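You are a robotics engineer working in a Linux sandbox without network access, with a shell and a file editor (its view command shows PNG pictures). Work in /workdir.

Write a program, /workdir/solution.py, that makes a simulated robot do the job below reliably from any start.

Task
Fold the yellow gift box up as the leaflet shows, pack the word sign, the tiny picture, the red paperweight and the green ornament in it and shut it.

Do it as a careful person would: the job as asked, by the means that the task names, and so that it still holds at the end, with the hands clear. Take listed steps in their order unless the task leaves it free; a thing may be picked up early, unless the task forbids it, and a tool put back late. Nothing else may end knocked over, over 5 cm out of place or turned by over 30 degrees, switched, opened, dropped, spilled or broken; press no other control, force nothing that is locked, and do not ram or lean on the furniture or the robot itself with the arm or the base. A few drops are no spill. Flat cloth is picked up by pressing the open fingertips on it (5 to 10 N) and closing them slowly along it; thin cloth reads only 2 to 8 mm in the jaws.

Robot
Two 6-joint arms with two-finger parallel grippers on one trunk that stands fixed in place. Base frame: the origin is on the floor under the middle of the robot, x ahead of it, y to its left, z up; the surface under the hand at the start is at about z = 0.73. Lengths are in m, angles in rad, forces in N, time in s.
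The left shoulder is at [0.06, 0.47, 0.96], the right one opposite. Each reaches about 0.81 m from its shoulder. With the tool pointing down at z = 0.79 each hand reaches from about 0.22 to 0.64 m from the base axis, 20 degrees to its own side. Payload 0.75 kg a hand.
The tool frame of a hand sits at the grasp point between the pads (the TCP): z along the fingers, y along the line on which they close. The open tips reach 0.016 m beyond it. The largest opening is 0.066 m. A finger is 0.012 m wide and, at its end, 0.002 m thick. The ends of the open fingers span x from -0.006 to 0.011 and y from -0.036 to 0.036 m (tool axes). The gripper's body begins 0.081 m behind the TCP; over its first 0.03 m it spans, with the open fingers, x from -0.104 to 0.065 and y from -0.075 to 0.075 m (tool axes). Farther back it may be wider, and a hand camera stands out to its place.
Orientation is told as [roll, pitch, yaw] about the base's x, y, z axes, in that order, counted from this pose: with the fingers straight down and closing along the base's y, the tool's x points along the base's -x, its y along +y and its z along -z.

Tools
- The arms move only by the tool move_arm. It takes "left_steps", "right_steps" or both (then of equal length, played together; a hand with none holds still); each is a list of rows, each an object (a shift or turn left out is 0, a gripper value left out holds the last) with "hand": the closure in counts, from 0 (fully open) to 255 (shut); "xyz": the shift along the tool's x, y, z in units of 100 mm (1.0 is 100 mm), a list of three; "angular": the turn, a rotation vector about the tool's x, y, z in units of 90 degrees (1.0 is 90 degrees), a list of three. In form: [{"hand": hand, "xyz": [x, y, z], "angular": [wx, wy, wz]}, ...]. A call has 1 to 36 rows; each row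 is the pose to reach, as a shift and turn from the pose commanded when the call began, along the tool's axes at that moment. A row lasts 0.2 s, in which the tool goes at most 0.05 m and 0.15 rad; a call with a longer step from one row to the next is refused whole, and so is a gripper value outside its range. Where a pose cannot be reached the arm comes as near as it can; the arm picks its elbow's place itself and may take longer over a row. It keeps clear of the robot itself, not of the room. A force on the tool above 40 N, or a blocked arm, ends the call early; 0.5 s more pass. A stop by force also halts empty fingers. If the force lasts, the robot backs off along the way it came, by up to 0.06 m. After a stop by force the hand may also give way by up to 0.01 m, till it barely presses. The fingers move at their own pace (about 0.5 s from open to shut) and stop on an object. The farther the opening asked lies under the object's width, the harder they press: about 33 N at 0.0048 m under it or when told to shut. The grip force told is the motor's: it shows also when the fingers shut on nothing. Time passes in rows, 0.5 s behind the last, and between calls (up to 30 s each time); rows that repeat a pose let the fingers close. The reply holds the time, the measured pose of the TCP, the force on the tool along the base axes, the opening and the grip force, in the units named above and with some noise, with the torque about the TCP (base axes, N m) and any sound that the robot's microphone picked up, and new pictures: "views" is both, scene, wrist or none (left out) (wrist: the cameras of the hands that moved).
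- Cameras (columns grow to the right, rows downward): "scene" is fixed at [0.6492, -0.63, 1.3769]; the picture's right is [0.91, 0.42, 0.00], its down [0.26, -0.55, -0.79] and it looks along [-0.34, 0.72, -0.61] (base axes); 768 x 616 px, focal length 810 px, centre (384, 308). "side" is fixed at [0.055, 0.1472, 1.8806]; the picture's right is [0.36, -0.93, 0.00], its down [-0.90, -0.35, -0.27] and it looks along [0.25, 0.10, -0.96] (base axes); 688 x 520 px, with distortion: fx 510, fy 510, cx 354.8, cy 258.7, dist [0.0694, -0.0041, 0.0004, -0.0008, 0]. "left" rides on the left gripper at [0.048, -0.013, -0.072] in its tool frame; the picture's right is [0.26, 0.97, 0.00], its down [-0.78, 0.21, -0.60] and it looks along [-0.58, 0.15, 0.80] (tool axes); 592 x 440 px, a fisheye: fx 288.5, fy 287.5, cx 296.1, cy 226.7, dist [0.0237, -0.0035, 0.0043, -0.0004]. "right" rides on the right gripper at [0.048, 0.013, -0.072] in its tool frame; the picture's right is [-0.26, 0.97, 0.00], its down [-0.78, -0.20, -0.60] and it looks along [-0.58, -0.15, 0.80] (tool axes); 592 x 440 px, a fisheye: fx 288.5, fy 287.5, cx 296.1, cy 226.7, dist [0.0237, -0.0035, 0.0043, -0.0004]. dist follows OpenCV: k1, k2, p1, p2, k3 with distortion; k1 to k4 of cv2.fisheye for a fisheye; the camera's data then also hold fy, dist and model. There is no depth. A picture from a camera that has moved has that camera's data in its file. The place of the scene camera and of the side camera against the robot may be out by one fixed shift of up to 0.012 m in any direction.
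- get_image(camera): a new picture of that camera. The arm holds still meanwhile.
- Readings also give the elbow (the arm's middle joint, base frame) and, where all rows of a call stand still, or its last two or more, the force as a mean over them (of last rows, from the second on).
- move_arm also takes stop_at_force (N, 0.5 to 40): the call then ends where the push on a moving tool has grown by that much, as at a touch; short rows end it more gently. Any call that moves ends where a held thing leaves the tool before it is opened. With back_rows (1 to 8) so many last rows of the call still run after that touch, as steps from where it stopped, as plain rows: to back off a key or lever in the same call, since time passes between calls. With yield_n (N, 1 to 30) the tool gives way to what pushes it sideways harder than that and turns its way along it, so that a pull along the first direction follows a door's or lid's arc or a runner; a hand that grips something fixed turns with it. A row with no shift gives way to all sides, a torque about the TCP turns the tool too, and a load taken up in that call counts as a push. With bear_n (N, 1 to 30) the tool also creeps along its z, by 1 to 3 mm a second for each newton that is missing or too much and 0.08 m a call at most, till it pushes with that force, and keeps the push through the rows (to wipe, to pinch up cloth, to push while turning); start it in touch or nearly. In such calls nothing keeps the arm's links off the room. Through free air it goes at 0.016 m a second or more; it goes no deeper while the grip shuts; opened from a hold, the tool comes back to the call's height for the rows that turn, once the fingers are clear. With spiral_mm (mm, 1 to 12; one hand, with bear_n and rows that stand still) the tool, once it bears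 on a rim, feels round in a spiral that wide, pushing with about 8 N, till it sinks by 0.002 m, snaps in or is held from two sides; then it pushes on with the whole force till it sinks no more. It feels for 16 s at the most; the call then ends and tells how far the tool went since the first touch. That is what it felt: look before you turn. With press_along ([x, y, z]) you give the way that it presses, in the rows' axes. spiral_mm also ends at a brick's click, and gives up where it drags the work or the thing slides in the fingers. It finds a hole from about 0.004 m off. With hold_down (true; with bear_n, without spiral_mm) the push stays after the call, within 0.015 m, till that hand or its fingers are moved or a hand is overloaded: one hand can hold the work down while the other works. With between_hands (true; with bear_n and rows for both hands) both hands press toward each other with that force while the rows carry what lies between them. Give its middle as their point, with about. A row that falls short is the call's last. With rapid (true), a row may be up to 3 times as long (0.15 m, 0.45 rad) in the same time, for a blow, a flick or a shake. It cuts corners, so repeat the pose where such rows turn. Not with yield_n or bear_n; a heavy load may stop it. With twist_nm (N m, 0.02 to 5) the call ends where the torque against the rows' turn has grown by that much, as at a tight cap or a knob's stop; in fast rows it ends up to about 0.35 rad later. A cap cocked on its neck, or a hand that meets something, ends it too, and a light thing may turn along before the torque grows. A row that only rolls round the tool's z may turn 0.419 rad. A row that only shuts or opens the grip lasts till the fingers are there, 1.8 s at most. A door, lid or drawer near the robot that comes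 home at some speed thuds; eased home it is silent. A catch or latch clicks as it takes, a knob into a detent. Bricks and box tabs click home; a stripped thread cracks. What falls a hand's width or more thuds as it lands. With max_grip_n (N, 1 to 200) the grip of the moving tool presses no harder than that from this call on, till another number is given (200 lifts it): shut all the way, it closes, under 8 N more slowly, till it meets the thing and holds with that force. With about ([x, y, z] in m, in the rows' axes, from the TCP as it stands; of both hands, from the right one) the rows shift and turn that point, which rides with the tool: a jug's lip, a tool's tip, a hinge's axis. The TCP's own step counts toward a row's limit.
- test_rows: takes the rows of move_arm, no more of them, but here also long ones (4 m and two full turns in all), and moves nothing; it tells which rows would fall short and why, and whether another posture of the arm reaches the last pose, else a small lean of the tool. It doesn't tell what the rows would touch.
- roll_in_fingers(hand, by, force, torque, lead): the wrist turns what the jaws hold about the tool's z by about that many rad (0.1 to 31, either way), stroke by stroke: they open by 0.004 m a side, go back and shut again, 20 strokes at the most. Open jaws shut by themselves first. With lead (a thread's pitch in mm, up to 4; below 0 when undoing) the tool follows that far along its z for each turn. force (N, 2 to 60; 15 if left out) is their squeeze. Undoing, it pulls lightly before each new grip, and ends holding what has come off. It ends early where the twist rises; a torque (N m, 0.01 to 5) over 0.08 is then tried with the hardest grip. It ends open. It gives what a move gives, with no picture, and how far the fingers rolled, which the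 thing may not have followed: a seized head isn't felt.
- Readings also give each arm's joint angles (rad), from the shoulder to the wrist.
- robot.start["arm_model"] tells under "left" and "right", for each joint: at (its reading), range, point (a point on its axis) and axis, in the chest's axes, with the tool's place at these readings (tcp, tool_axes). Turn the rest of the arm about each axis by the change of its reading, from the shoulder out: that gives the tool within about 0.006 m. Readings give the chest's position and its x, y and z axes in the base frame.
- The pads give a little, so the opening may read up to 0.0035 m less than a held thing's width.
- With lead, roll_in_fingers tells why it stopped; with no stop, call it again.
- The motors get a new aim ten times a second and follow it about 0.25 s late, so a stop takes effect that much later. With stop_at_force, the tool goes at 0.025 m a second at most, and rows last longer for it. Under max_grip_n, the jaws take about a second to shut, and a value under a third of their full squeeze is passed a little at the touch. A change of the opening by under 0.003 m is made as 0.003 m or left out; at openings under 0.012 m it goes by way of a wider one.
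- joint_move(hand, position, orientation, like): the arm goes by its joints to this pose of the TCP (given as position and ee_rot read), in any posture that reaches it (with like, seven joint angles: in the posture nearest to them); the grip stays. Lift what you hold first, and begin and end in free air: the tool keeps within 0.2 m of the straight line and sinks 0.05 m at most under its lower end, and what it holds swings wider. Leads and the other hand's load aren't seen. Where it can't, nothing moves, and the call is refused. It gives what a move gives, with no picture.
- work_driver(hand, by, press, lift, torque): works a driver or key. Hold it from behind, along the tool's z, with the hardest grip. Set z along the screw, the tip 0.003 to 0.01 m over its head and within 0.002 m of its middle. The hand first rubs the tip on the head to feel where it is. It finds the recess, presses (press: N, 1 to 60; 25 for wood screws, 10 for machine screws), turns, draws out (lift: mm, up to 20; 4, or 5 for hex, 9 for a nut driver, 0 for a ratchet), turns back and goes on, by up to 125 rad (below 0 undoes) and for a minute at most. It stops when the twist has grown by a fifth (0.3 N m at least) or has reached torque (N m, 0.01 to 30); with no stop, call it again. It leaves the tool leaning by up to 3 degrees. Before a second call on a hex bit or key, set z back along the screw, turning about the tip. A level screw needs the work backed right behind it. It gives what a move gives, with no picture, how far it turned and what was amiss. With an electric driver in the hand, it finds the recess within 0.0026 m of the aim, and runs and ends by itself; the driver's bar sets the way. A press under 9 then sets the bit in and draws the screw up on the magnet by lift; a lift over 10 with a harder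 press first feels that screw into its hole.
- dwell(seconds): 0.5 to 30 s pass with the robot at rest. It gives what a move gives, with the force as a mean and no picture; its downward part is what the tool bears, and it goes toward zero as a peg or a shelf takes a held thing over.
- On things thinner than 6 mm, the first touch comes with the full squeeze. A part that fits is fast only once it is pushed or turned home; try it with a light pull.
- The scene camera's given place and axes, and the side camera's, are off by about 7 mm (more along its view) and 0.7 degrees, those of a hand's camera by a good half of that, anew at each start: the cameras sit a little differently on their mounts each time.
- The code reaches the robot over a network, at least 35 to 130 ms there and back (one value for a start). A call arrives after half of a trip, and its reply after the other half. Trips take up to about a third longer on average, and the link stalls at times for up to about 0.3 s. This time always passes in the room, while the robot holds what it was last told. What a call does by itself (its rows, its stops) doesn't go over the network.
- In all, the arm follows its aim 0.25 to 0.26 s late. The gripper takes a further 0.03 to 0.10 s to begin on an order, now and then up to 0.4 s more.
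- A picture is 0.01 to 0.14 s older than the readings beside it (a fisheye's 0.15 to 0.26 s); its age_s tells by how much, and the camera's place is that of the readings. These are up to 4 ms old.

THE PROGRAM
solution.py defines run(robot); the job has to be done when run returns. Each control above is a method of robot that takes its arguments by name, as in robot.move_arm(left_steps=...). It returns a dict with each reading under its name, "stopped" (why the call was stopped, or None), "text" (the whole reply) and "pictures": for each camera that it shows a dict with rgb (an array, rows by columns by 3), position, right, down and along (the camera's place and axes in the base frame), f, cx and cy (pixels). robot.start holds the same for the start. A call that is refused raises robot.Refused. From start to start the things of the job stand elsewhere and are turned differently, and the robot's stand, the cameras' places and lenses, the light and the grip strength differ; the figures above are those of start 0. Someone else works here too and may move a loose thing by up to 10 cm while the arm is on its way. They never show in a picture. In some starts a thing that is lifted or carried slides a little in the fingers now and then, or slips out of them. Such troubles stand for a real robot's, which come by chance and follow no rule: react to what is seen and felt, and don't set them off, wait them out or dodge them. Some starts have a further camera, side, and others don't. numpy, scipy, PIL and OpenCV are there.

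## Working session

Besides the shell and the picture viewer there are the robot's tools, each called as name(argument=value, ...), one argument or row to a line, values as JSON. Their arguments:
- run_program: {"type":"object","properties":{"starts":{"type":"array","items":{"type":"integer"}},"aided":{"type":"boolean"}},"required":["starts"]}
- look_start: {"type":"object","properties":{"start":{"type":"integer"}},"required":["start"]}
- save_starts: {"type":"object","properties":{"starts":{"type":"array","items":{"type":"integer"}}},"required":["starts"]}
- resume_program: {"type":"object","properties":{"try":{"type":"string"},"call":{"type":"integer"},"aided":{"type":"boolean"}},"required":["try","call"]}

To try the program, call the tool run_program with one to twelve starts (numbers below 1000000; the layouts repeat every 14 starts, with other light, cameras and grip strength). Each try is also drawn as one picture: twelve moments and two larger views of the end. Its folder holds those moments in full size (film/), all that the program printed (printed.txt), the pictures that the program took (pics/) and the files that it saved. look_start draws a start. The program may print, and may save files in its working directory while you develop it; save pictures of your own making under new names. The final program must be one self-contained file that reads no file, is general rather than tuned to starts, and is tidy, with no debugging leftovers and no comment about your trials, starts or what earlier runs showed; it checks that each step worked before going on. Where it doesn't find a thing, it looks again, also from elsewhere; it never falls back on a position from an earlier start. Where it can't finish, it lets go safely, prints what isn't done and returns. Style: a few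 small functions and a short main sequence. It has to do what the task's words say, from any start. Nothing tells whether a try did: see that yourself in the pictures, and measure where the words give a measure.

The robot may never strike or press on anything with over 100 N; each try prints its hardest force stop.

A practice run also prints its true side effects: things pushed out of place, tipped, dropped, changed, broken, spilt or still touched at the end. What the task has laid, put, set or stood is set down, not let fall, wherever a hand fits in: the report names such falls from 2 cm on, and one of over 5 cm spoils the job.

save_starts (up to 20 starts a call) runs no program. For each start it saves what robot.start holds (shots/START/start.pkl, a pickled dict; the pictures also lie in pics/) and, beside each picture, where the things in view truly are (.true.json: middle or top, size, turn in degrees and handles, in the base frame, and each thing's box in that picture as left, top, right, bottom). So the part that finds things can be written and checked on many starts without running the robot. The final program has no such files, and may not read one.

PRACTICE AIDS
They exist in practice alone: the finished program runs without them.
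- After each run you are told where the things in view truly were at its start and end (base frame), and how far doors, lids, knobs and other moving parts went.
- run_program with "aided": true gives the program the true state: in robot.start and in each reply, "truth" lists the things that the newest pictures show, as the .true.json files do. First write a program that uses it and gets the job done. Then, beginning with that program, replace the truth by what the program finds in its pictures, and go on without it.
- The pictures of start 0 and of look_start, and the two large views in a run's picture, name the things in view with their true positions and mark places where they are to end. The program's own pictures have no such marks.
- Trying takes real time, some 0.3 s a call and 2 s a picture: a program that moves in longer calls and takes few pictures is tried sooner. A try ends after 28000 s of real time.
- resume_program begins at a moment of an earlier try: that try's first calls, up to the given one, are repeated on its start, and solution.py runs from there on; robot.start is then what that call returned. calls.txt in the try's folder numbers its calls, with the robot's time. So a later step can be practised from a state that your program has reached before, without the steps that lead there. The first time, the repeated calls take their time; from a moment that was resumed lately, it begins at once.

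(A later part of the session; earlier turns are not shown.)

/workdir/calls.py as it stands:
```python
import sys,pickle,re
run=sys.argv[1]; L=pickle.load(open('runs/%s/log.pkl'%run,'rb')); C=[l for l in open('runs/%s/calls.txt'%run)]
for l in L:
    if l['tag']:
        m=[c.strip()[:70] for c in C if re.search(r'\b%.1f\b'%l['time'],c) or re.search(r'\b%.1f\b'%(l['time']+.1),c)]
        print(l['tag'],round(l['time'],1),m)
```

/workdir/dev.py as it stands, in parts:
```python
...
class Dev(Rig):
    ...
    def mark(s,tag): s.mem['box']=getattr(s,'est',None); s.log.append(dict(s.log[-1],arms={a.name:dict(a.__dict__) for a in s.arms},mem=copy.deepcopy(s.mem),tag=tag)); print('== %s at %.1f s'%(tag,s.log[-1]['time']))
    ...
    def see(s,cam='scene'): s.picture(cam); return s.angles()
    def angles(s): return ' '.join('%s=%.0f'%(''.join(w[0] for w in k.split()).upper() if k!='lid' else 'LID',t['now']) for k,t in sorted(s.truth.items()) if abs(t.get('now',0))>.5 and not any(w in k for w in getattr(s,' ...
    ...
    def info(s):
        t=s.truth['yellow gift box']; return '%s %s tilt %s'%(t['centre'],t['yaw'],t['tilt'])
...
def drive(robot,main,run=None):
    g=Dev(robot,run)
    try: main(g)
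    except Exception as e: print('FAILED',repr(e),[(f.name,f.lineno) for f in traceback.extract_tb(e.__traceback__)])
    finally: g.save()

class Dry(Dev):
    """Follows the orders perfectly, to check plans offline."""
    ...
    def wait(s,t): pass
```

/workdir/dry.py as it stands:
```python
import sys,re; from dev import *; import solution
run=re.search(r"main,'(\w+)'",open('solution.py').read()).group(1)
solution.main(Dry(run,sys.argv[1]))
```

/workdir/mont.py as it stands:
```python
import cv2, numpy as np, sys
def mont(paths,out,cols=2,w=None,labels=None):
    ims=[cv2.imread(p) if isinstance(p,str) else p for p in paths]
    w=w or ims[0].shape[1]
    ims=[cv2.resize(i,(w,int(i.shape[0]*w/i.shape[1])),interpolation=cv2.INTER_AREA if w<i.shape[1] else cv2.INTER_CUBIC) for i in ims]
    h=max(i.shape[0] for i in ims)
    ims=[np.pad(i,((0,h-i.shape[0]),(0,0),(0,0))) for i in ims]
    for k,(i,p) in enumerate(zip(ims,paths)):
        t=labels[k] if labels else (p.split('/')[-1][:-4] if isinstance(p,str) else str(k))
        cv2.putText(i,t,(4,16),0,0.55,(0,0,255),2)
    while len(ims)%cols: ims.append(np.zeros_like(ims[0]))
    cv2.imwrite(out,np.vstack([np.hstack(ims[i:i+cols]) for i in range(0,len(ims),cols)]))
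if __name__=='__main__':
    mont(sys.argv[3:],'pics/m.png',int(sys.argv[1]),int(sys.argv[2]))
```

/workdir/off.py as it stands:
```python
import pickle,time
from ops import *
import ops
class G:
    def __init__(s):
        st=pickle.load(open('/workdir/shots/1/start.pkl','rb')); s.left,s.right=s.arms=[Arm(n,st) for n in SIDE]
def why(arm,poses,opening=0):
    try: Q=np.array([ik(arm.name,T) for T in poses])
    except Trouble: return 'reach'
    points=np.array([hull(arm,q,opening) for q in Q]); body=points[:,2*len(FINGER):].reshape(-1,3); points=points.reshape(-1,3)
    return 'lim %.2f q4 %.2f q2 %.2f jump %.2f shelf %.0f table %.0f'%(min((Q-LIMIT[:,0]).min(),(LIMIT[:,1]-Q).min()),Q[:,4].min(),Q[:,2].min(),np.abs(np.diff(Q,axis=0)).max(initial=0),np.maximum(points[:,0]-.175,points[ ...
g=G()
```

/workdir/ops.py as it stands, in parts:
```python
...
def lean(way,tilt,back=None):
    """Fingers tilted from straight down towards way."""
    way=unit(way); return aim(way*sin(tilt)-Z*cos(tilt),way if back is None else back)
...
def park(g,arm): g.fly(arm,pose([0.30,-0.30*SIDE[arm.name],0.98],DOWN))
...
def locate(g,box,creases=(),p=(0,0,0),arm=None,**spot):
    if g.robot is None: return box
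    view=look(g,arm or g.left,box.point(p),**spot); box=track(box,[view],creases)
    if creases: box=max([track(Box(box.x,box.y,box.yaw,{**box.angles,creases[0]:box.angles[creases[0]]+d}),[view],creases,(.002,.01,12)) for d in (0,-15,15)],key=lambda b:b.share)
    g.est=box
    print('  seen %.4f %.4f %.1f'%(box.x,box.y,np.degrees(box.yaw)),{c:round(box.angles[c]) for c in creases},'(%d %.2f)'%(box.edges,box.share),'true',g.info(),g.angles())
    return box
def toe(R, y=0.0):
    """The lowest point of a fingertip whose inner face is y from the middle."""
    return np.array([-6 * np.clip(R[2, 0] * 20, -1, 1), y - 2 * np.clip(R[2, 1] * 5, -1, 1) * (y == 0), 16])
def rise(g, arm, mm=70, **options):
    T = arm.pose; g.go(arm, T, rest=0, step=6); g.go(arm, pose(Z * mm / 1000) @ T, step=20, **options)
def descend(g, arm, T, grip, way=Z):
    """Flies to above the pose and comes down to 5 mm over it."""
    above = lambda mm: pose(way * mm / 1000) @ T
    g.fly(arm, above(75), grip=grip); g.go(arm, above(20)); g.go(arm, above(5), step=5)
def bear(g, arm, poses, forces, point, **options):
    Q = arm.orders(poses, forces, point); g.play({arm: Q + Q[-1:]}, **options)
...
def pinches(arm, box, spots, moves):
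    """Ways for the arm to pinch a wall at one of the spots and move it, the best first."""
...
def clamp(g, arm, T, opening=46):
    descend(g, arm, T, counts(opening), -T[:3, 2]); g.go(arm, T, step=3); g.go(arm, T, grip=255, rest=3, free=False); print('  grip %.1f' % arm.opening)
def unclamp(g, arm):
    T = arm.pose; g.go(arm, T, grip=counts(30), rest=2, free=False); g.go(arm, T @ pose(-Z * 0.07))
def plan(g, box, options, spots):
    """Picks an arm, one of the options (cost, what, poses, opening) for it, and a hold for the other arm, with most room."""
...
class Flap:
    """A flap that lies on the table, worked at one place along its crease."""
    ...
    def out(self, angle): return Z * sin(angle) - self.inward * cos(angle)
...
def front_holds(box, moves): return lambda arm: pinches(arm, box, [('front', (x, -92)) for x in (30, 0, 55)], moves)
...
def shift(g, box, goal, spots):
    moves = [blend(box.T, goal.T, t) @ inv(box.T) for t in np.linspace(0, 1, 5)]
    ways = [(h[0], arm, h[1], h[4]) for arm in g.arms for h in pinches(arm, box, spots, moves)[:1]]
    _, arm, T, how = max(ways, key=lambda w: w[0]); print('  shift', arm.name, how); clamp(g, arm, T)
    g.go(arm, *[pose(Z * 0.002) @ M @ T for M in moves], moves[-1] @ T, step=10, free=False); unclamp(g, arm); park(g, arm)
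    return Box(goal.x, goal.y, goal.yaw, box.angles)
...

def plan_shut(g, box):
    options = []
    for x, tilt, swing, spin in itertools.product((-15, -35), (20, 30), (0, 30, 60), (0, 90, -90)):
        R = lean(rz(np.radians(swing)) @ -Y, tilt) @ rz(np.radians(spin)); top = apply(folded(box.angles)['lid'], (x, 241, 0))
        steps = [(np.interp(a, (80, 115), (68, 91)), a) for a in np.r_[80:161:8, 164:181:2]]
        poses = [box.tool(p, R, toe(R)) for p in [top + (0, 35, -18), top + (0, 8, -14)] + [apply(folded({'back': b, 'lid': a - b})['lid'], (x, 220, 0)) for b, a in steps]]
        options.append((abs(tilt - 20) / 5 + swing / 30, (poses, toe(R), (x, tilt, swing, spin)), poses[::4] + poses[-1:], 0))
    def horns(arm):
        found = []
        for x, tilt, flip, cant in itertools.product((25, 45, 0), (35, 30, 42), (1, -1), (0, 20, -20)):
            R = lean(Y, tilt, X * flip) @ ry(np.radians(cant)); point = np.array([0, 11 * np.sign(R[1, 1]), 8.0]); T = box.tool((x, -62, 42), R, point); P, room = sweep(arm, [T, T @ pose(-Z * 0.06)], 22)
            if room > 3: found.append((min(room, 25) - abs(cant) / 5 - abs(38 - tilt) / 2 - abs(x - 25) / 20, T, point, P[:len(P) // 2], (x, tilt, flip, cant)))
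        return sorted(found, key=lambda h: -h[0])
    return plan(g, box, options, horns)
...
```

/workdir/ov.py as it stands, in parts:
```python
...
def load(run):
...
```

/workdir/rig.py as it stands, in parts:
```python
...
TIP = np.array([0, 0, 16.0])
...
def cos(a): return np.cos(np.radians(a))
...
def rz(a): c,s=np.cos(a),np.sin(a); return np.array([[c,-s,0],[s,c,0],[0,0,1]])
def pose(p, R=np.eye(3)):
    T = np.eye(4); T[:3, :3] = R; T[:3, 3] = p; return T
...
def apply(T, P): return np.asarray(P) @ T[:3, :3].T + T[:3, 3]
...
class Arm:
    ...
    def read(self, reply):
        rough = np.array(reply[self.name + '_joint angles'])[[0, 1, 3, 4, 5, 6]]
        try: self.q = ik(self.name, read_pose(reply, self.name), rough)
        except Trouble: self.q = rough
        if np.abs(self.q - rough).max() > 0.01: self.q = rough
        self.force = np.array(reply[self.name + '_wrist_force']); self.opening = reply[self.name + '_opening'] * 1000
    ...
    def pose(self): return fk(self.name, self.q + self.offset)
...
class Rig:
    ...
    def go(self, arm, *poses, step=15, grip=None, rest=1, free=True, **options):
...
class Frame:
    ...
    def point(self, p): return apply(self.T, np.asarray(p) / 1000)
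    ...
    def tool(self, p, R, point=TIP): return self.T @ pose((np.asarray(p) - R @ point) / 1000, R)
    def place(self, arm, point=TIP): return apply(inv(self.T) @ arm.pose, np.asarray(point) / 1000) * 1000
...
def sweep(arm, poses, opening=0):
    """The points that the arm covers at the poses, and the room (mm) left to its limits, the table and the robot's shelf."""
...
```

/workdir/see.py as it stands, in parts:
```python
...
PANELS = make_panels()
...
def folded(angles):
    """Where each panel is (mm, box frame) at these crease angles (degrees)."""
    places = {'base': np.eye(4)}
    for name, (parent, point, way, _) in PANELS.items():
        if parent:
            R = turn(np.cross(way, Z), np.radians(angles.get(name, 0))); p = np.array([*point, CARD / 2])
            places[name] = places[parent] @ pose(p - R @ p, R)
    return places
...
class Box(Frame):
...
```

View /workdir/start0/pics/000_scene.png

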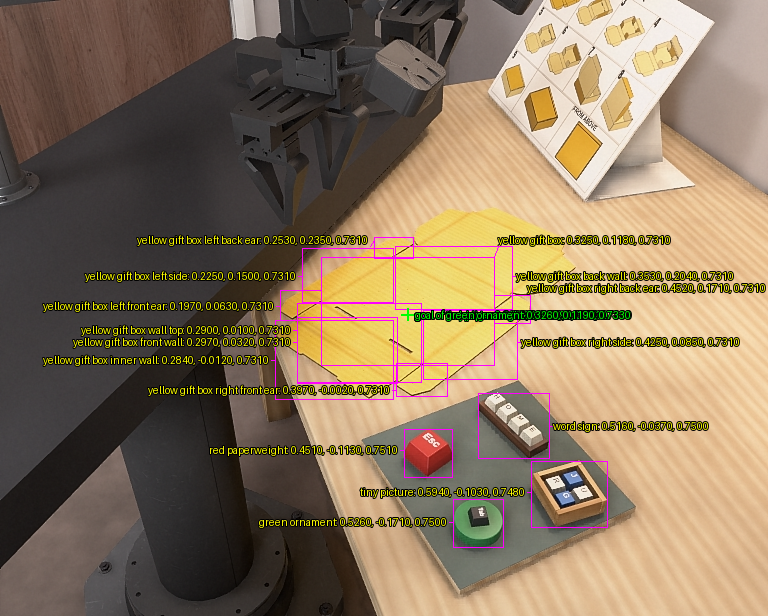

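```bash
cd /workdir
python3 - <<'E'
import re
s=open('ops.py').read()
s=s[:s.index('def plan_shut')]
s+='''
def mash_path(box, name, most):
    """Where the fingertip goes, and with what force, to press the lid down by a standing flap's edge and fold that flap far over."""
    _, crease, way, _ = PANELS[name]; start = 10 - 31 * cos(box.angles[name]); spot = np.r_[crease, 0] + Y * 190 * abs(way[0])
    steps = [(1, start, 50, 0, 0), (1, start, 34, 0, 0)] + [(s, start, 26, 0.3, 1) for s in np.linspace(1, 0, 6)]
    steps += [(0, start, 26, 2, 5)] + [(0, u, np.interp(u, (10, 18, 25), (26, 25, 22)), 2.5, 8) for u in np.linspace(start, 25, 6)]
    steps += [(0, 25, h, 1.5, 6) for h in np.linspace(20, 3 + 25 * np.tan(np.radians(180 - most)), 5)]
    return [(apply(folded({c: s * box.angles[c] for c in ('back', 'lid')})['lid'], spot - way * u + Z * h), -way * f - Z * p) for s, u, h, f, p in steps]
def mash(g, box, name, most):
    options = []; way = PANELS[name][2]
    for tilt, swing, spin in itertools.product((40, 30, 48), (0, 30, -30), (0, 90, -90, 180)):
        R = lean(rz(np.radians(swing)) @ -way, tilt) @ rz(np.radians(spin))
        options.append((abs(tilt - 40) / 4 + abs(swing) / 8, (R, (tilt, swing, spin)), [box.tool(p, R, toe(R)) for p, _ in mash_path(box, name, most)[::4]], 0))
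    arm, (R, _), other, T, _ = plan(g, box, options, front_holds(box, [np.eye(4)]))
    if other.grip < 255: park(g, arm); clamp(g, other, T); bear(g, other, [T] * 3, [-Z * f for f in (4, 8, 12)], TIP)
    box = locate(g, box, ['back', 'lid'], (0, 140, 30), height=.22); path = mash_path(box, name, most); poses = [box.tool(p, R, toe(R)) for p, _ in path]; forces = [box.way(F) for _, F in path]
    descend(g, arm, poses[0], 255); bear(g, arm, poses[:9], forces[:9], toe(R), views='wrist'); print(g.angles(), g.info())
    bear(g, arm, poses[9:], forces[9:], toe(R)); g.wait(10); g.see(arm.name); print(g.angles(), g.info(), (box.place(arm, toe(R)) - path[-1][0]).round(1))
    g.go(arm, *poses[14:7:-2], pose(Z * 0.09) @ poses[8], step=10, views='wrist'); print('->', g.angles(), g.info())
    return box
def shut_path(box):
    """Where the fingertip goes to get under the lid's left edge, swing the lid up and over, and press it down."""
    back, lid = box.angles['back'], box.angles['lid']; on = lambda b, l, x, off: apply(folded({'back': b, 'lid': l})['lid'], (x, 215, -off))
    under = [on(back, lid, x, 0) * (1, 1, 0) + Z * 3 for x in (-110, -68)]
    swing = [on(b, min(lid, 0), -68, np.interp(b, (20, 90), (14, 8))) for b in np.linspace(back + 10, 90, 8)] + [on(90, l, -68, 8 - l / 6) for l in (10, 20, 30, 40, 48)]
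    return under, swing, [swing[-1] * (1, 1, 0) + Z * z for z in np.linspace(swing[-1][2] - 4, 42, 9)]
def shut(g, box):
    options = []
    for swing, tilt, spin in itertools.product((-20, -40, 0), (45, 35), (0, 180)):
        R = lean(rz(np.radians(swing)) @ X, tilt) @ rz(np.radians(spin))
        options.append((abs(swing + 20) / 10 + (45 - tilt) / 3 + spin / 90, (R, (swing, tilt, spin)), [box.tool(p, R, toe(R)) for p in sum(shut_path(box)[:2], [])[::2]], 0))
    arm, (R, _), other, T, _ = plan(g, box, options, lambda arm: [h for h in pinches(arm, box, [('front', (45, -94))], [np.eye(4)]) if box.way(X) @ h[1][:3, 2] < -0.3])
    park(g, arm); clamp(g, other, T); bear(g, other, [T] * 3, [-Z * f for f in (4, 8, 12)], TIP)
    box = locate(g, box, ['back', 'lid'], (0, 120, 30), height=.22)
    under, swing, down = ([box.tool(p, R, toe(R)) for p in part] for part in shut_path(box))
    def tell_(t=''): g.see(other.name); g.see(); print(t, g.angles(), g.info(), box.place(arm, toe(R)).round())
    descend(g, arm, under[0], 255); g.go(arm, *under, step=6, free=False); g.go(arm, *swing[:8], free=False); tell_('up')
    g.go(arm, *swing[8:], down[0], step=8, free=False); tell_('over'); g.wait(5); g.mark('half'); unclamp(g, other); tell_('free')
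    g.go(arm, *down[1:5], step=5, free=False); tell_('low')
    bear(g, arm, down[5:] + down[-1:], [-Z * f for f in (2, 2, 3, 5, 8)], toe(R)); g.wait(10); tell_('down'); g.mark('down')
    rise(g, arm); tell_('off'); g.wait(20); tell_('later')
'''
open('ops.py','w').write(s)
E
cat > solution.py <<'E'
import sys; sys.path.insert(0,'/workdir')
from dev import *; from ops import *
def run(robot): drive(robot,main,'054_start1')
def main(g):
    g.hide=['front','top','inner','ear']; box=g.est; g.right.grip=0
    for name,most in ((('wing',-1),157),(('wing',1),157),('tuck',172)):
        box=mash(g,box,name,most); box.angles[name]=.6*most; box.angles.update(back=10,lid=0)
    park(g,g.left); unclamp(g,g.right); park(g,g.right); g.mark('mashed')
    shut(g,box)
E
python3 dry.py flaps | grep -E 'plan|!!|Trouble|Error'; python3 -c "
import json; 
for t in json.load(open('shots/1/pics/000_scene.true.json')) : print(t)" | cut -c1-400 | head -30
```

```text
  plan 26 left (30, 0, 0) hold ('front', (30, -92), 0, 1, -20)
   !! joints left [ 0.616 -0.212  2.635 -2.606  0.131  0.927] [ 0.649  0.263  2.701 -0.661  0.301  2.903]
  plan 26 left (40, 0, 180) hold ('front', (30, -92), 0, 1, -20)
  plan 26 left (40, 0, 0) hold ('front', (30, -92), 0, 1, -20)
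time_s
thingsTraceback (most recent call last):
  File "/workdir/dry.py", line 3, in <module>
    solution.main(Dry(run,sys.argv[1]))
    ~~~~~~~~~~~~~^^^^^^^^^^^^^^^^^^^^^^
  File "/workdir/solution.py", line 9, in main
    shut(g,box)
    ~~~~^^^^^^^
  File "/workdir/ops.py", line 324, in shut
    arm, (R, _), other, T, _ = plan(g, box, options, lambda arm: [h for h in pinches(arm, box, [('front', (45, -94))], [np.eye(4)]) if box.way(X) @ h[1][:3, 2] < -0.3])
                               ~~~~^^^^^^^^^^^^^^^^^^^^^^^^^^^^^^^^^^^^^^^^^^^^^^^^^^^^^^^^^^^^^^^^^^^^^^^^^^^^^^^^^^^^^^^^^^^^^^^^^^^^^^^^^^^^^^^^^^^^^^^^^^^^^^^^^^^^^
  File "/workdir/ops.py", line 90, in plan
    if len(best) == 1: raise Trouble('the hands cannot both reach the box')
                       ^^^^^^^^^^^^^^^^^^^^^^^^^^^^^^^^^^^^^^^^^^^^^^^^^^^^
rig.Trouble: the hands cannot both reach the box
```

```bash
cd /workdir && cat scan.py t1.py lay.py; python3 -c "
import json; 
for t in json.load(open('shots/1/pics/000_scene.true.json'))['things'] : print(t)" | cut -c1-330 | head -30
```

```text
import os; os.environ['OMP_NUM_THREADS']=os.environ['OPENBLAS_NUM_THREADS']='1'
from off import *
import io,contextlib,multiprocessing,re
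def score(f,*a):
    o=io.StringIO()
    try:
        with contextlib.redirect_stdout(o): f(*a)
        m=re.search(r'plan (\d+) (\w)',o.getvalue()); return '%2s%s'%(m.group(1),m.group(2))
    except Trouble: return ' --'
def scan(one,xs,ys,yaws):
    P=list(itertools.product(yaws,ys,xs))
    with multiprocessing.Pool() as p: R=dict(zip(P,p.map(one,P,1)))
    for a in yaws:
        print('yaw',a,'x',xs)
        for y in ys: print('  %.2f'%y,' | '.join(R[a,y,x] for x in xs))
from scan import *
def one(p):
    a,y,x=p; A={('side',-1):89,('side',1):89,'front':90,'top':90,'inner':90}; A.update({(n,s):85 for n in ('front ear','back ear') for s in (-1,1)})
    box=Box(x,y,np.radians(a),A); r=score(plan_lid,g,box); box.angles.update(back=50,lid=10); F=[('wing',-1),('wing',1)]
    return r+' '+''.join(score(plan_flap_turn,g,box,n,150,(35,45,25)) for n in F)+score(plan_flap_turn,g,box,'tuck',110)
scan(one,[.30,.33,.36],[.11,.14,.17],[-25,-18,-10])
from core import *; from geo import *; import json,glob
ims=[]
for s in range(14):
    T={}
    for f in glob.glob(f'shots/{s}/pics/*.true.json'):
        for v in json.load(open(f)).values():
            if isinstance(v,list):
                for x in v: T[x['name']]=x
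    res=.003; f=f'shots/{s}/pics/000_scene.png'; p=loadpic(f)
    im=rectify(p,(0,0),-np.pi/2,(-.6,.5),(0,.9),res,.73)[:,:,::-1].copy()
    px=lambda P:np.c_[(-P[:,1]+.6)/res,(.9-P[:,0])/res].round().astype(np.int32)
    b=T['yellow gift box']; O=np.vstack([HALF,HALF[::-1]*[-1,1]])/1e3@rz(D(b['yaw']))[:2,:2].T+b['centre'][:2]
    cv2.polylines(im,[px(O)],True,(0,0,255),1)
    for n in ['word sign','tiny picture','red paperweight','green ornament']:
        if n in T: cv2.circle(im,tuple(px(np.array([T[n]['centre']]))[0].tolist()),5,(255,0,0),1)
    for y in (-.47,.47):
        c=tuple(px(np.array([[.06,y]]))[0].tolist()); cv2.circle(im,c,int(.6/res),(0,255,0),1); cv2.circle(im,c,4,(0,255,0),-1)
    cv2.line(im,(0,int(.74/res)),(400,int(.74/res)),(255,255,0),1)
    cv2.putText(im,f"{s} {b['yaw']:.0f} {b['centre'][0]:.2f},{b['centre'][1]:.2f}",(3,15),0,.5,(255,255,255),2); ims.append(im)
ims+=[ims[0]*0]*2
cv2.imwrite('pics/m.png',np.vstack([np.hstack(ims[i:i+4]) for i in range(0,16,4)]))
{'name': 'yellow gift box', 'centre': [0.292, 0.093, 0.731], 'size': [0.171, 0.141, 0.003], 'yaw': -47.0, 'tilt': 0, 'foot_top_z': [0.73, 0.733], 'box': [315, 285, 425, 373]}
{'name': 'word sign', 'centre': [0.559, -0.056, 0.75], 'size': [0.084, 0.026, 0.022], 'yaw': -60.0, 'tilt': 0, 'foot_top_z': [0.739, 0.761], 'box': [252, 427, 304, 463]}
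{'name': 'yellow gift box inside', 'top': [0.293, 0.094, 0.733], 'size': [0.144, 0.104], 'yaw': -47.0}
{'name': 'tiny picture', 'centre': [0.596, -0.151, 0.748], 'size': [0.052, 0.052, 0.019], 'yaw': -74.0, 'tilt': 0, 'foot_top_z': [0.739, 0.758], 'box': [199, 443, 235, 483]}
{'name': 'red paperweight', 'centre': [0.466, -0.092, 0.751], 'size': [0.036, 0.036, 0.024], 'yaw': -52.0, 'tilt': 0, 'foot_top_z': [0.739, 0.763], 'box': [252, 382, 279, 409]}
{'name': 'green ornament', 'centre': [0.504, -0.179, 0.75], 'size': [0.046, 0.046, 0.022], 'yaw': -86.0, 'tilt': 0, 'foot_top_z': [0.739, 0.761], 'box': [199, 401, 227, 427]}
{'name': 'yellow gift box back wall', 'centre': [0.358, 0.154, 0.731], 'moves': 'turns', 'axis': [0.68, -0.74, 0.0], 'pivot': [0.344, 0.141, 0.731], 'now': -0.0, 'shut_open': [90.0, 0.0], 'box': [361, 325, 440, 386]}
{'name': 'yellow gift box right back ear', 'centre': [0.429, 0.076, 0.731], 'handles': [[0.438, 0.09, 0.731]], 'moves': 'turns', 'axis': [0.68, -0.74, 0.0], 'pivot': [0.413, 0.06, 0.731], 'now': 0.0, 'shut_open': [90.0, 0.0], 'box': [345, 372, 374, 396]}
{'name': 'yellow gift box right side', 'centre': [0.363, 0.015, 0.731], 'moves': 'turns', 'axis': [-0.74, -0.68, 0.0], 'pivot': [0.35, 0.03, 0.731], 'now': 0.0, 'shut_open': [90.0, 0.0], 'box': [301, 328, 360, 383]}
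{'name': 'yellow gift box left back ear', 'centre': [0.287, 0.231, 0.731], 'handles': [[0.304, 0.236, 0.731]], 'moves': 'turns', 'axis': [0.68, -0.74, 0.0], 'pivot': [0.27, 0.216, 0.731], 'now': 0.0, 'shut_open': [90.0, 0.0], 'box': [426, 315, 450, 338]}
{'name': 'yellow gift box lid', 'centre': [0.421, 0.211, 0.731], 'moves': 'turns', 'axis': [0.68, -0.74, 0.0], 'pivot': [0.373, 0.167, 0.731], 'now': -0.0, 'shut_open': [90.0, 0.0], 'box': [376, 339, 487, 433]}
{'name': 'yellow gift box left side', 'centre': [0.221, 0.17, 0.731], 'moves': 'turns', 'axis': [0.74, 0.68, 0.0], 'pivot': [0.234, 0.156, 0.731], 'now': 0.0, 'shut_open': [90.0, 0.0], 'box': [381, 277, 439, 324]}
{'name': 'yellow gift box right front ear', 'centre': [0.296, -0.046, 0.731], 'handles': [[0.279, -0.056, 0.731]], 'moves': 'turns', 'axis': [-0.68, 0.74, 0.0], 'pivot': [0.314, -0.031, 0.731], 'now': 0.0, 'shut_open': [90.0, 0.0], 'box': [291, 314, 315, 338]}
{'name': 'yellow gift box front wall', 'centre': [0.225, 0.032, 0.731], 'moves': 'turns', 'axis': [-0.68, 0.74, 0.0], 'pivot': [0.24, 0.045, 0.731], 'now': -0.0, 'shut_open': [90.0, 0.0], 'box': [303, 274, 380, 327]}
{'name': 'yellow gift box right lid wing', 'centre': [0.488, 0.143, 0.731], 'handles': [[0.499, 0.142, 0.731]], 'moves': 'turns', 'axis': [-0.74, -0.68, 0.0], 'pivot': [0.476, 0.152, 0.731], 'now': 0.0, 'shut_open': [90.0, 0.0], 'box': [375, 387, 422, 437]}
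{'name': 'yellow gift box left lid wing', 'centre': [0.358, 0.283, 0.731], 'handles': [[0.359, 0.295, 0.731]], 'moves': 'turns', 'axis': [0.74, 0.68, 0.0], 'pivot': [0.366, 0.271, 0.731], 'now': 0.0, 'shut_open': [90.0, 0.0], 'box': [440, 338, 490, 379]}
```

```bash
cd /workdir && cat > t3.py <<'E'
from dev import *; from ops import *
g=Dry('054_start1','flaps')
for yaw in (-15,-30,-45,-60,-75):
    print('yaw',yaw)
    for y in (0.14,0.11,0.08,0.05,0.02):
        row=[]
        for x in (0.27,0.30,0.33,0.36):
            box=Box(x,y,np.radians(yaw),dict(back=10,lid=0))
            hs=[h for h in pinches(g.right, box, [('front', (45, -94))], [np.eye(4)]) if box.way(X) @ h[1][:3, 2] < -0.3]
            c=max([abs(h[4][-1]) for h in hs],default=0)
            best=-99
            for swing, tilt, spin in itertools.product((-20, -40, 0), (45, 35), (0, 180)):
                R = lean(rz(np.radians(swing)) @ X, tilt) @ rz(np.radians(spin))
                best=max(best,sweep(g.left,[box.tool(p, R, toe(R)) for p in sum(shut_path(box)[:2], [])[::2]])[1])
            C=box.point([(sx*88,sy,0) for sx in(-1,1) for sy in (-73,73,245)]); u=(C[:,0]-C[:,1])/2**.5; v=(C[:,0]+C[:,1])/2**.5
            row.append('c%2d L%3.0f u%.2f v%.2f'%(c,best,u.max(),v.min()))
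        print(y,' | '.join(row))
E
python3 t3.py
```

```text
yaw -15
0.14 c 0 L-91 u0.20 v0.18 | c 0 L-84 u0.23 v0.20 | c 0 L-67 u0.25 v0.23 | c 0 L  8 u0.27 v0.25
0.11 c20 L-91 u0.23 v0.16 | c20 L-84 u0.25 v0.18 | c 0 L-67 u0.27 v0.20 | c 0 L  1 u0.29 v0.23
0.08 c35 L-91 u0.25 v0.14 | c20 L-75 u0.27 v0.16 | c20 L-67 u0.29 v0.18 | c 0 L  4 u0.31 v0.20
0.05 c50 L-91 u0.27 v0.12 | c35 L-40 u0.29 v0.14 | c20 L -5 u0.31 v0.16 | c20 L 11 u0.33 v0.18
0.02 c50 L-63 u0.29 v0.10 | c50 L-30 u0.31 v0.12 | c35 L -3 u0.33 v0.14 | c20 L 17 u0.35 v0.16
yaw -30
0.14 c50 L  7 u0.20 v0.20 | c35 L 21 u0.22 v0.22 | c 0 L 30 u0.24 v0.24 | c 0 L 38 u0.26 v0.26
0.11 c50 L  7 u0.22 v0.18 | c50 L 16 u0.24 v0.20 | c35 L 25 u0.26 v0.22 | c20 L 34 u0.28 v0.24
0.08 c50 L  7 u0.24 v0.15 | c50 L 15 u0.26 v0.18 | c50 L 23 u0.28 v0.20 | c35 L 31 u0.30 v0.22
0.05 c50 L  8 u0.26 v0.13 | c50 L 17 u0.28 v0.15 | c50 L 23 u0.30 v0.18 | c50 L 31 u0.32 v0.20
0.02 c50 L  8 u0.28 v0.11 | c50 L 21 u0.30 v0.13 | c50 L 26 u0.32 v0.15 | c50 L 33 u0.34 v0.18
yaw -45
0.14 c50 L 21 u0.18 v0.22 | c50 L 39 u0.20 v0.24 | c50 L 40 u0.22 v0.26 | c50 L 40 u0.24 v0.28
0.11 c50 L 21 u0.20 v0.20 | c50 L 39 u0.22 v0.22 | c50 L 40 u0.24 v0.24 | c50 L 40 u0.26 v0.26
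0.08 c50 L 21 u0.22 v0.17 | c50 L 39 u0.24 v0.20 | c50 L 40 u0.26 v0.22 | c50 L 40 u0.29 v0.24
0.05 c50 L 21 u0.24 v0.15 | c50 L 39 u0.26 v0.17 | c50 L 40 u0.29 v0.20 | c50 L 40 u0.31 v0.22
0.02 c50 L 21 u0.26 v0.13 | c50 L 39 u0.29 v0.15 | c50 L 40 u0.31 v0.17 | c50 L 40 u0.33 v0.20
yaw -60
0.14 c50 L 38 u0.24 v0.20 | c50 L 40 u0.26 v0.22 | c50 L 40 u0.28 v0.24 | c50 L 40 u0.30 v0.26
0.11 c50 L 38 u0.26 v0.18 | c50 L 40 u0.28 v0.20 | c50 L 40 u0.30 v0.22 | c50 L 40 u0.33 v0.24
0.08 c50 L 38 u0.28 v0.15 | c50 L 40 u0.30 v0.18 | c50 L 40 u0.33 v0.20 | c50 L 40 u0.35 v0.22
0.05 c50 L 38 u0.30 v0.13 | c50 L 40 u0.33 v0.15 | c50 L 40 u0.35 v0.18 | c50 L 40 u0.37 v0.20
0.02 c50 L 38 u0.33 v0.11 | c50 L 40 u0.35 v0.13 | c50 L 40 u0.37 v0.15 | c50 L 40 u0.39 v0.18
yaw -75
0.14 c 0 L 40 u0.29 v0.18 | c50 L 40 u0.31 v0.20 | c50 L 40 u0.33 v0.23 | c50 L 40 u0.35 v0.25
0.11 c 0 L 40 u0.31 v0.16 | c50 L 40 u0.33 v0.18 | c50 L 40 u0.35 v0.20 | c50 L 40 u0.38 v0.23
0.08 c 0 L 40 u0.33 v0.14 | c50 L 40 u0.35 v0.16 | c50 L 40 u0.38 v0.18 | c50 L 40 u0.40 v0.20
0.05 c 0 L 40 u0.35 v0.12 | c50 L 40 u0.38 v0.14 | c50 L 40 u0.40 v0.16 | c50 L 40 u0.42 v0.18
0.02 c 0 L 40 u0.38 v0.10 | c50 L 40 u0.40 v0.12 | c50 L 40 u0.42 v0.14 | c50 L 40 u0.44 v0.16
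```

```bash
cd /workdir && sed -i "s/for l in (10, 20, 30, 40, 48)\]/for l in (10, 20, 30, 38, 45)]/" ops.py && python3 - <<'E'
s=open('solution.py').read()
s=s.replace("    shut(g,box)","    box=shift(g,box,Box(.31,.09,np.radians(-38)),[('front',(x,-92)) for x in (0,30)]); g.est=box; g.mark('station')\n    shut(g,box)")
open('solution.py','w').write(s)
E
python3 dry.py flaps | grep -E 'plan|!!|Trouble|Error|shift'
```

```text
  plan 26 left (30, 0, 0) hold ('front', (30, -92), 0, 1, -20)
   !! joints left [ 0.616 -0.212  2.635 -2.606  0.131  0.927] [ 0.649  0.263  2.701 -0.661  0.301  2.903]
  plan 26 left (40, 0, 180) hold ('front', (30, -92), 0, 1, -20)
  plan 26 left (40, 0, 0) hold ('front', (30, -92), 0, 1, -20)
  shift left ('front', (0, -92), 0, 1, 0)
  plan 24 left (-40, 45, 0) hold ('front', (45, -94), 0, 1, 20)
```

```bash
cd /workdir && sed -i "s/if box.way(X) @ h\[1\]\[:3, 2\] < -0.3\]/if box.way(X) @ h[1][:3, 2] < -0.5]/" ops.py && python3 dry.py flaps | grep -E 'plan|!!|Trouble|Error|shift' | tail -2
```

```text
  shift left ('front', (0, -92), 0, 1, 0)
  plan 24 left (-40, 45, 0) hold ('front', (45, -94), 0, 1, 35)
```

resume_program(
  try="runs/054_start1",
  call=534,
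  aided=true,
)

```text
start 1: the program ran to its end; ended at 1627 s after 78 calls; force stops 0; side effects: gift box left dust is still touched; picture: runs/055_start1/film.png
truly, at the start (base frame, m): yellow gift box middle [0.292, 0.093, 0.731], turned -47.0 degrees; word sign middle [0.559, -0.056, 0.75], turned -60.0 degrees; yellow gift box inside top [0.293, 0.094, 0.733], turned -47.0 degrees; tiny picture middle [0.596, -0.151, 0.748], turned -74.0 degrees; red paperweight middle [0.466, -0.092, 0.751], turned -52.0 degrees; green ornament middle [0.504, -0.179, 0.75], turned -86.0 degrees; yellow gift box back wall middle [0.358, 0.154, 0.731], turned to -0.0 degrees (shut 90.0, open 0.0); yellow gift box right back ear middle [0.429, 0.076, 0.731], turned to 0.0 degrees (shut 90.0, open 0.0); yellow gift box right side middle [0.363, 0.015, 0.731], turned to 0.0 degrees (shut 90.0, open 0.0); yellow gift box left back ear middle [0.287, 0.231, 0.731], turned to 0.0 degrees (shut 90.0, open 0.0); yellow gift box lid middle [0.421, 0.211, 0.731], turned to -0.0 degrees (shut 90.0, open 0.0); yellow gift box left side middle [0.221, 0.17, 0.731], turned to 0.0 degrees (shut 90.0, open 0.0); yellow gift box right front ear middle [0.296, -0.046, 0.731], turned to 0.0 degrees (shut 90.0, open 0.0); yellow gift box front wall middle [0.225, 0.032, 0.731], turned to -0.0 degrees (shut 90.0, open 0.0); yellow gift box right lid wing middle [0.488, 0.143, 0.731], turned to 0.0 degrees (shut 90.0, open 0.0); yellow gift box left lid wing middle [0.358, 0.283, 0.731], turned to 0.0 degrees (shut 90.0, open 0.0)
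truly, at the end (base frame, m): yellow gift box middle [0.272, 0.003, 0.731], turned 8.0 degrees; word sign middle [0.559, -0.056, 0.75], turned -60.0 degrees; yellow gift box inside top [0.271, 0.004, 0.733], turned 8.0 degrees; tiny picture middle [0.596, -0.151, 0.748], turned -74.0 degrees; red paperweight middle [0.466, -0.092, 0.751], turned -52.0 degrees; green ornament middle [0.504, -0.179, 0.75], turned -86.0 degrees; yellow gift box lid middle [0.256, 0.118, 0.825], turned to 15.2 degrees (shut 90.0, open 0.0); yellow gift box back wall middle [0.261, 0.084, 0.748], turned to 54.5 degrees (shut 90.0, open 0.0); yellow gift box wall top middle [0.281, -0.064, 0.771], turned to 86.9 degrees (shut 90.0, open 0.0); yellow gift box left lid wing middle [0.176, 0.094, 0.832], turned to 82.2 degrees (shut 90.0, open 0.0); yellow gift box right side middle [0.356, 0.014, 0.751], turned to 91.7 degrees (shut 90.0, open 0.0); yellow gift box inner wall middle [0.28, -0.06, 0.752], turned to 92.0 degrees (shut 90.0, open 0.0); yellow gift box left back ear middle [0.2, 0.06, 0.751], turned to 91.6 degrees (shut 90.0, open 0.0); yellow gift box front wall middle [0.281, -0.067, 0.751], turned to 89.2 degrees (shut 90.0, open 0.0); yellow gift box lid flap middle [0.255, 0.13, 0.897], turned to 65.3 degrees (shut 90.0, open 0.0); yellow gift box right lid wing middle [0.346, 0.119, 0.831], turned to 55.8 degrees (shut 90.0, open 0.0)
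truly, parts that move: yellow gift box back wall turns from 90 (shut) to 0 (open) degrees: -0 at the start, -0 to 57.3 on the way, 54.5 at the end; yellow gift box right back ear turns from 90 (shut) to 0 (open) degrees: 0 at the start, 0 to 94.9 on the way, 94.9 at the end; yellow gift box right side turns from 90 (shut) to 0 (open) degrees: 0 at the start, 0 to 91.8 on the way, 91.7 at the end; yellow gift box left back ear turns from 90 (shut) to 0 (open) degrees: 0 at the start, 0 to 97.8 on the way, 91.6 at the end; yellow gift box lid turns from 90 (shut) to 0 (open) degrees: -0 at the start, -5.5 to 30.4 on the way, 15.2 at the end; yellow gift box left side turns from 90 (shut) to 0 (open) degrees: 0 at the start, 0 to 89.5 on the way, 89 at the end; yellow gift box right front ear turns from 90 (shut) to 0 (open) degrees: 0 at the start, 0 to 89.5 on the way, 89.5 at the end; yellow gift box front wall turns from 90 (shut) to 0 (open) degrees: -0 at the start, -0 to 90.6 on the way, 89.2 at the end
2), 0, 1, -20)
  grip 8.7
  seen 0.3276 0.1242 -16.9 {'back': 23, 'lid': -8} (922 0.76) true [0.324, 0.119, 0.731] -19.0 tilt 0 BW=19 LLW=82 LS=89 LID=-4 LF=73 RLW=83 RS=92
BW=8 LLW=76 LS=89 LID=-5 LF=73 RLW=83 RS=92 [0.324, 0.119, 0.731] -18.0 tilt 0
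BW=7 LLW=73 LS=89 LID=-5 LF=73 RLW=83 RS=92 [0.324, 0.119, 0.731] -18.0 tilt 0 [ 6.6  0.5 -1.7]
   !! joints left [ 0.622 -0.219  2.634 -2.617  0.139  0.955] [ 0.658  0.289  2.708 -0.673  0.305  2.908]
-> BW=7 LLW=67 LS=89 LID=-5 LF=73 RLW=83 RS=92 [0.324, 0.119, 0.731] -18.0 tilt 0
  plan 27 left (40, 0, 180) hold ('front', (30, -92), 0, 1, -20)
  seen 0.3281 0.1251 -16.7 {'back': 11, 'lid': -1} (899 0.75) true [0.324, 0.119, 0.731] -18.0 tilt 0 BW=13 LLW=67 LS=89 LID=-5 LF=73 RLW=83 RS=92
BW=5 LLW=67 LS=89 LID=-5 LF=73 RLW=76 RS=92 [0.324, 0.119, 0.731] -18.0 tilt 0
BW=4 LLW=67 LS=89 LID=-4 LF=73 RLW=73 RS=92 [0.324, 0.119, 0.731] -18.0 tilt 0 [ 1.  -1.  -4.6]
-> BW=4 LLW=67 LS=89 LID=-4 LF=73 RLW=72 RS=92 [0.324, 0.119, 0.731] -18.0 tilt 0
  plan 26 left (40, 0, 0) hold ('front', (30, -92), 0, 1, -20)
  seen 0.3270 0.1237 -16.6 {'back': 10, 'lid': 4} (898 0.71) true [0.324, 0.119, 0.731] -18.0 tilt 0 BW=9 LLW=67 LS=89 LID=-4 LF=73 RLW=72 RS=92
BW=9 LLW=67 LS=89 LID=-5 LF=71 RLW=72 RS=92 [0.324, 0.119, 0.731] -18.0 tilt 0
BW=3 LLW=67 LS=89 LID=-4 LF=70 RLW=72 RS=92 [0.324, 0.119, 0.731] -19.0 tilt 0 [-0.1 -3.  -2.3]
-> BW=3 LLW=67 LS=89 LID=-5 LF=65 RLW=72 RS=92 [0.324, 0.119, 0.731] -19.0 tilt 0
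== mashed at 1551.1 s
  shift left ('front', (0, -92), 0, 1, 0)
  grip 8.7
== station at 1571.2 s
  plan 24 left (-40, 45, 0) hold ('front', (45, -94), 0, 1, 35)
  grip 8.7
  seen 0.3077 0.0895 -37.3 {'back': 12, 'lid': -5} (946 0.72) true [0.303, 0.083, 0.731] -39.0 tilt 0 BW=10 LLW=67 LS=89 LID=-5 LF=65 RLW=72 RS=92
up BW=10 LLW=82 LS=89 LID=9 LF=65 RLW=72 RS=92 [0.308, 0.083, 0.733] -42.0 tilt 1 [-69.  94. 144.]
over BW=10 LLW=82 LS=89 LID=30 LF=65 RLW=72 RS=92 [0.296, 0.081, 0.733] -32.0 tilt 2 [-62.  12. 117.]
== half at 1619.0 s
free BW=57 LLW=82 LS=89 LID=15 LF=65 RLW=56 RS=92 [0.271, 0.004, 0.731] 8.0 tilt 0 [-69.   1. 111.]
low BW=55 LLW=82 LS=89 LID=15 LF=65 RLW=56 RS=92 [0.272, 0.003, 0.731] 8.0 tilt 0 [-72.   1.  75.]
   >> 1627s left hand out of reach, approached as far as the arm can: row 3 (row 3: the arm would meet the robot's body; short by 0.003 m and 0.0 rad)
FAILED Trouble('the arm fell short') [('drive', 57), ('main', 10), ('shut', 332), ('bear', 44), ('play', 44), ('send', 45), ('play', 127)]
```

```bash
cd /workdir && ls runs/055_start1/pics/*.png | xargs -n1 basename | tr '\n' ' '; python3 calls.py 055_start1; cd runs/055_start1/pics; F=$(ls *left.png | head -12 | sed 's#^#runs/055_start1/pics/#'); cd /workdir; python3 mont.py 4 420 $F
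```

```text
616_left.png 620_left.png 623_left.png 624_left.png 626_left.png 631_left.png 634_left.png 635_left.png 637_left.png 641_left.png 644_left.png 645_left.png 668_left.png 674_right.png 675_scene.png 677_right.png 678_scene.png 682_right.png 683_scene.png 685_right.png 686_scene.png surveyed 81.4 ['27 81.4 s move_arm']
dragged 99.3 ['35 99.3 s move_arm', '36 99.4 s get_image']
side 213.4 ['78 213.4 s move_arm', '79 213.5 s get_image']
carried 238.2 ['89 238.2 s move_arm', '90 238.2 s get_image']
sides 362.7 ['125 362.7 s move_arm', '126 362.8 s get_image']
ears 689.9 ['251 689.9 s move_arm', '252 690.0 s get_image']
latched 824.6 ['313 824.6 s move_arm']
ears2 940.6 ['353 940.6 s move_arm']
moved 977.8 ['368 977.8 s move_arm']
ears3 1040.8 ['391 1040.8 s move_arm']
lid 1120.8 ['418 1120.8 s move_arm']
wings 1261.1 ['474 1261.1 s move_arm', '475 1261.2 s get_image']
wings 1346.2 ['504 1346.2 s move_arm', '505 1346.3 s get_image']
flaps 1417.2 ['534 1417.2 s move_arm']
mashed 1551.1 ['575 1551.1 s move_arm']
station 1571.2 ['584 1571.2 s move_arm']
half 1619.0 ['604 1619.0 s dwell']
```

View /workdir/pics/m.png

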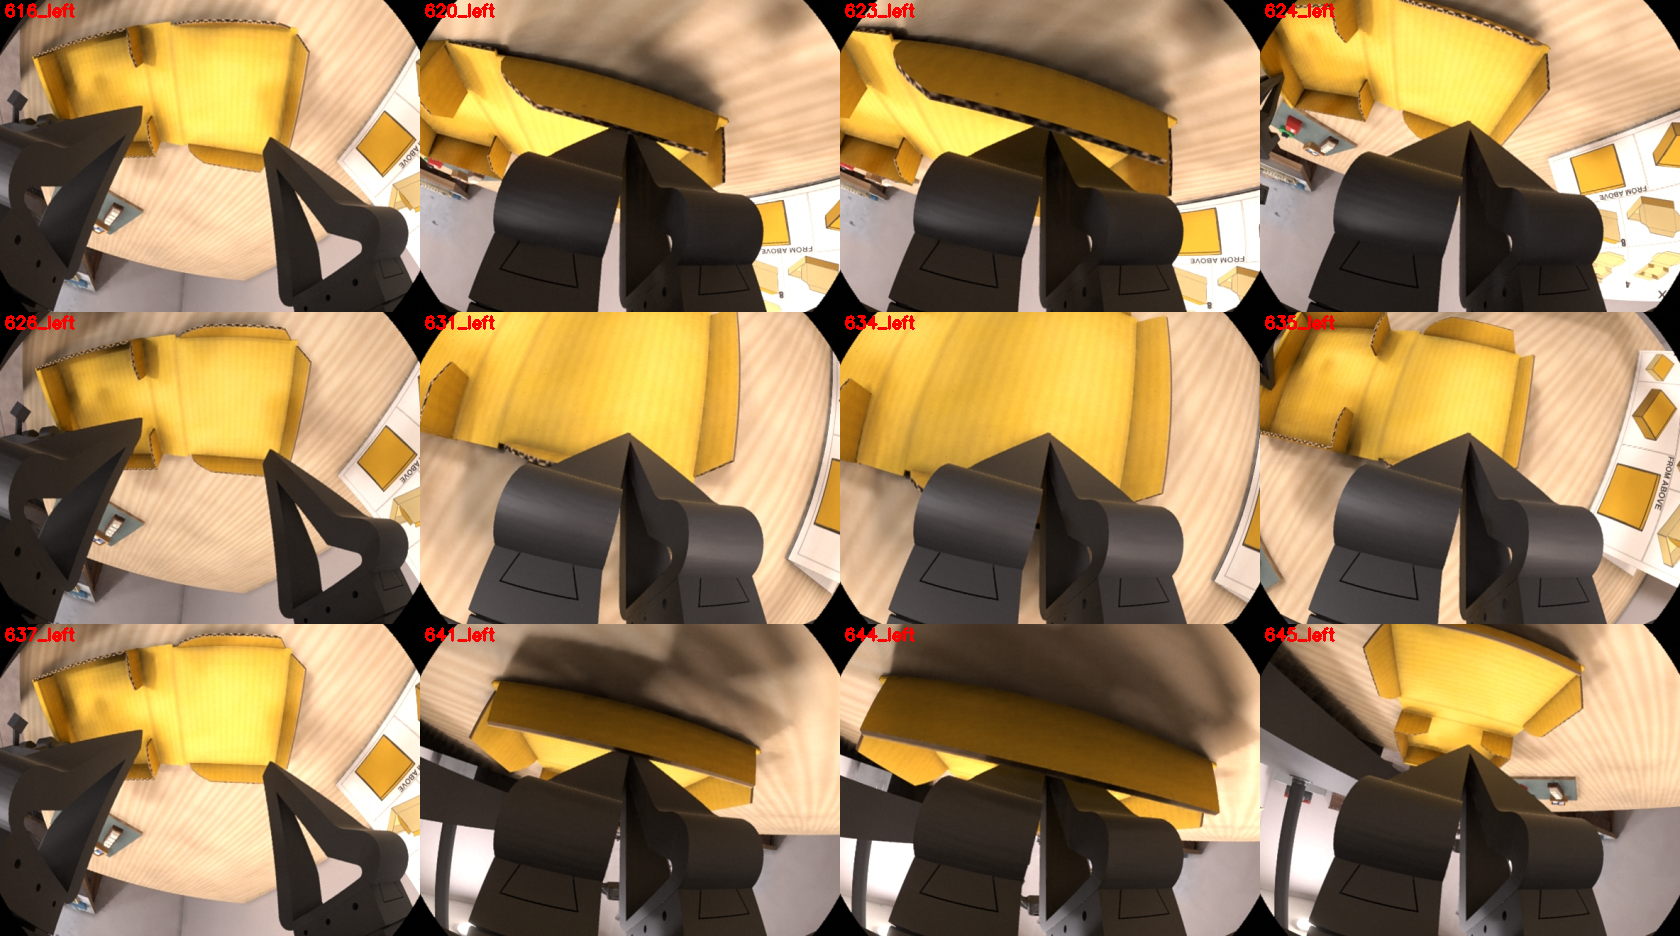

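```bash
cd /workdir && python3 - <<'E'
s=open('ops.py').read()
a=s.index('def mash_path'); b=s.index('def mash(')
s=s[:a]+'''def mash_path(box, name, most):
    """Where the fingertip goes, and with what force, to press the lid down by a standing flap's edge and fold that flap far over."""
    flap = Flap(name, 0 if name == 'tuck' else 190); first = box.angles[name]; path = []
    for share, a, lift, press in [(1, first, 25, 0), (1, first, 8, 0)] + [(s, first, 0, 1) for s in np.linspace(1, 0, 5)] + [(0, first, 0, 4)] + [(0, a, 0, np.interp(a, (100, 125, 160), (8, 3, 0))) for a in np.linspace(first, most, 13)]:
        slope = max(148 - a, 0); radius = flap.length - 9 * cos(slope); tip = flap.under(a, radius) - flap.out(a + 90) * 9 * sin(slope) + Z * lift
        path.append((apply(folded({c: share * box.angles[c] for c in ('back', 'lid')})['lid'], tip), flap.out(a + 90) * min(150, 5 * (a - first)) / radius - flap.out(a) * press))
    return path
'''+s[b:]
s=s.replace("R = lean(rz(np.radians(swing)) @ -way, tilt) @ rz(np.radians(spin))\n        options.append((abs(tilt - 40) / 4","R = lean(rz(np.radians(swing)) @ way, tilt) @ rz(np.radians(spin))\n        options.append((abs(tilt - 38) / 4").replace("itertools.product((40, 30, 48), (0, 30, -30), (0, 90, -90, 180))","itertools.product((38, 30), (0, 30, -30), (0, 90, -90, 180))")
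s=s.replace("g.go(arm, *poses[14:7:-2], pose(Z * 0.09) @ poses[8], step=10, views='wrist')","g.go(arm, *poses[-3:7:-2], pose(Z * 0.09) @ poses[8], step=10, views='wrist')")
open('ops.py','w').write(s)
E
python3 dry.py flaps | grep -E 'plan|!!|Trouble|Error|shift'
```

```text
  plan 26 left (38, 0, 90) hold ('front', (30, -92), 0, 1, -20)
  plan 26 left (38, 30, 0) hold ('front', (30, -92), 0, 1, -20)
  plan 26 left (38, 0, 0) hold ('front', (30, -92), 0, 1, -20)
  shift left ('front', (0, -92), 0, 1, 0)
  plan 24 left (-40, 45, 0) hold ('front', (45, -94), 0, 1, 35)
```

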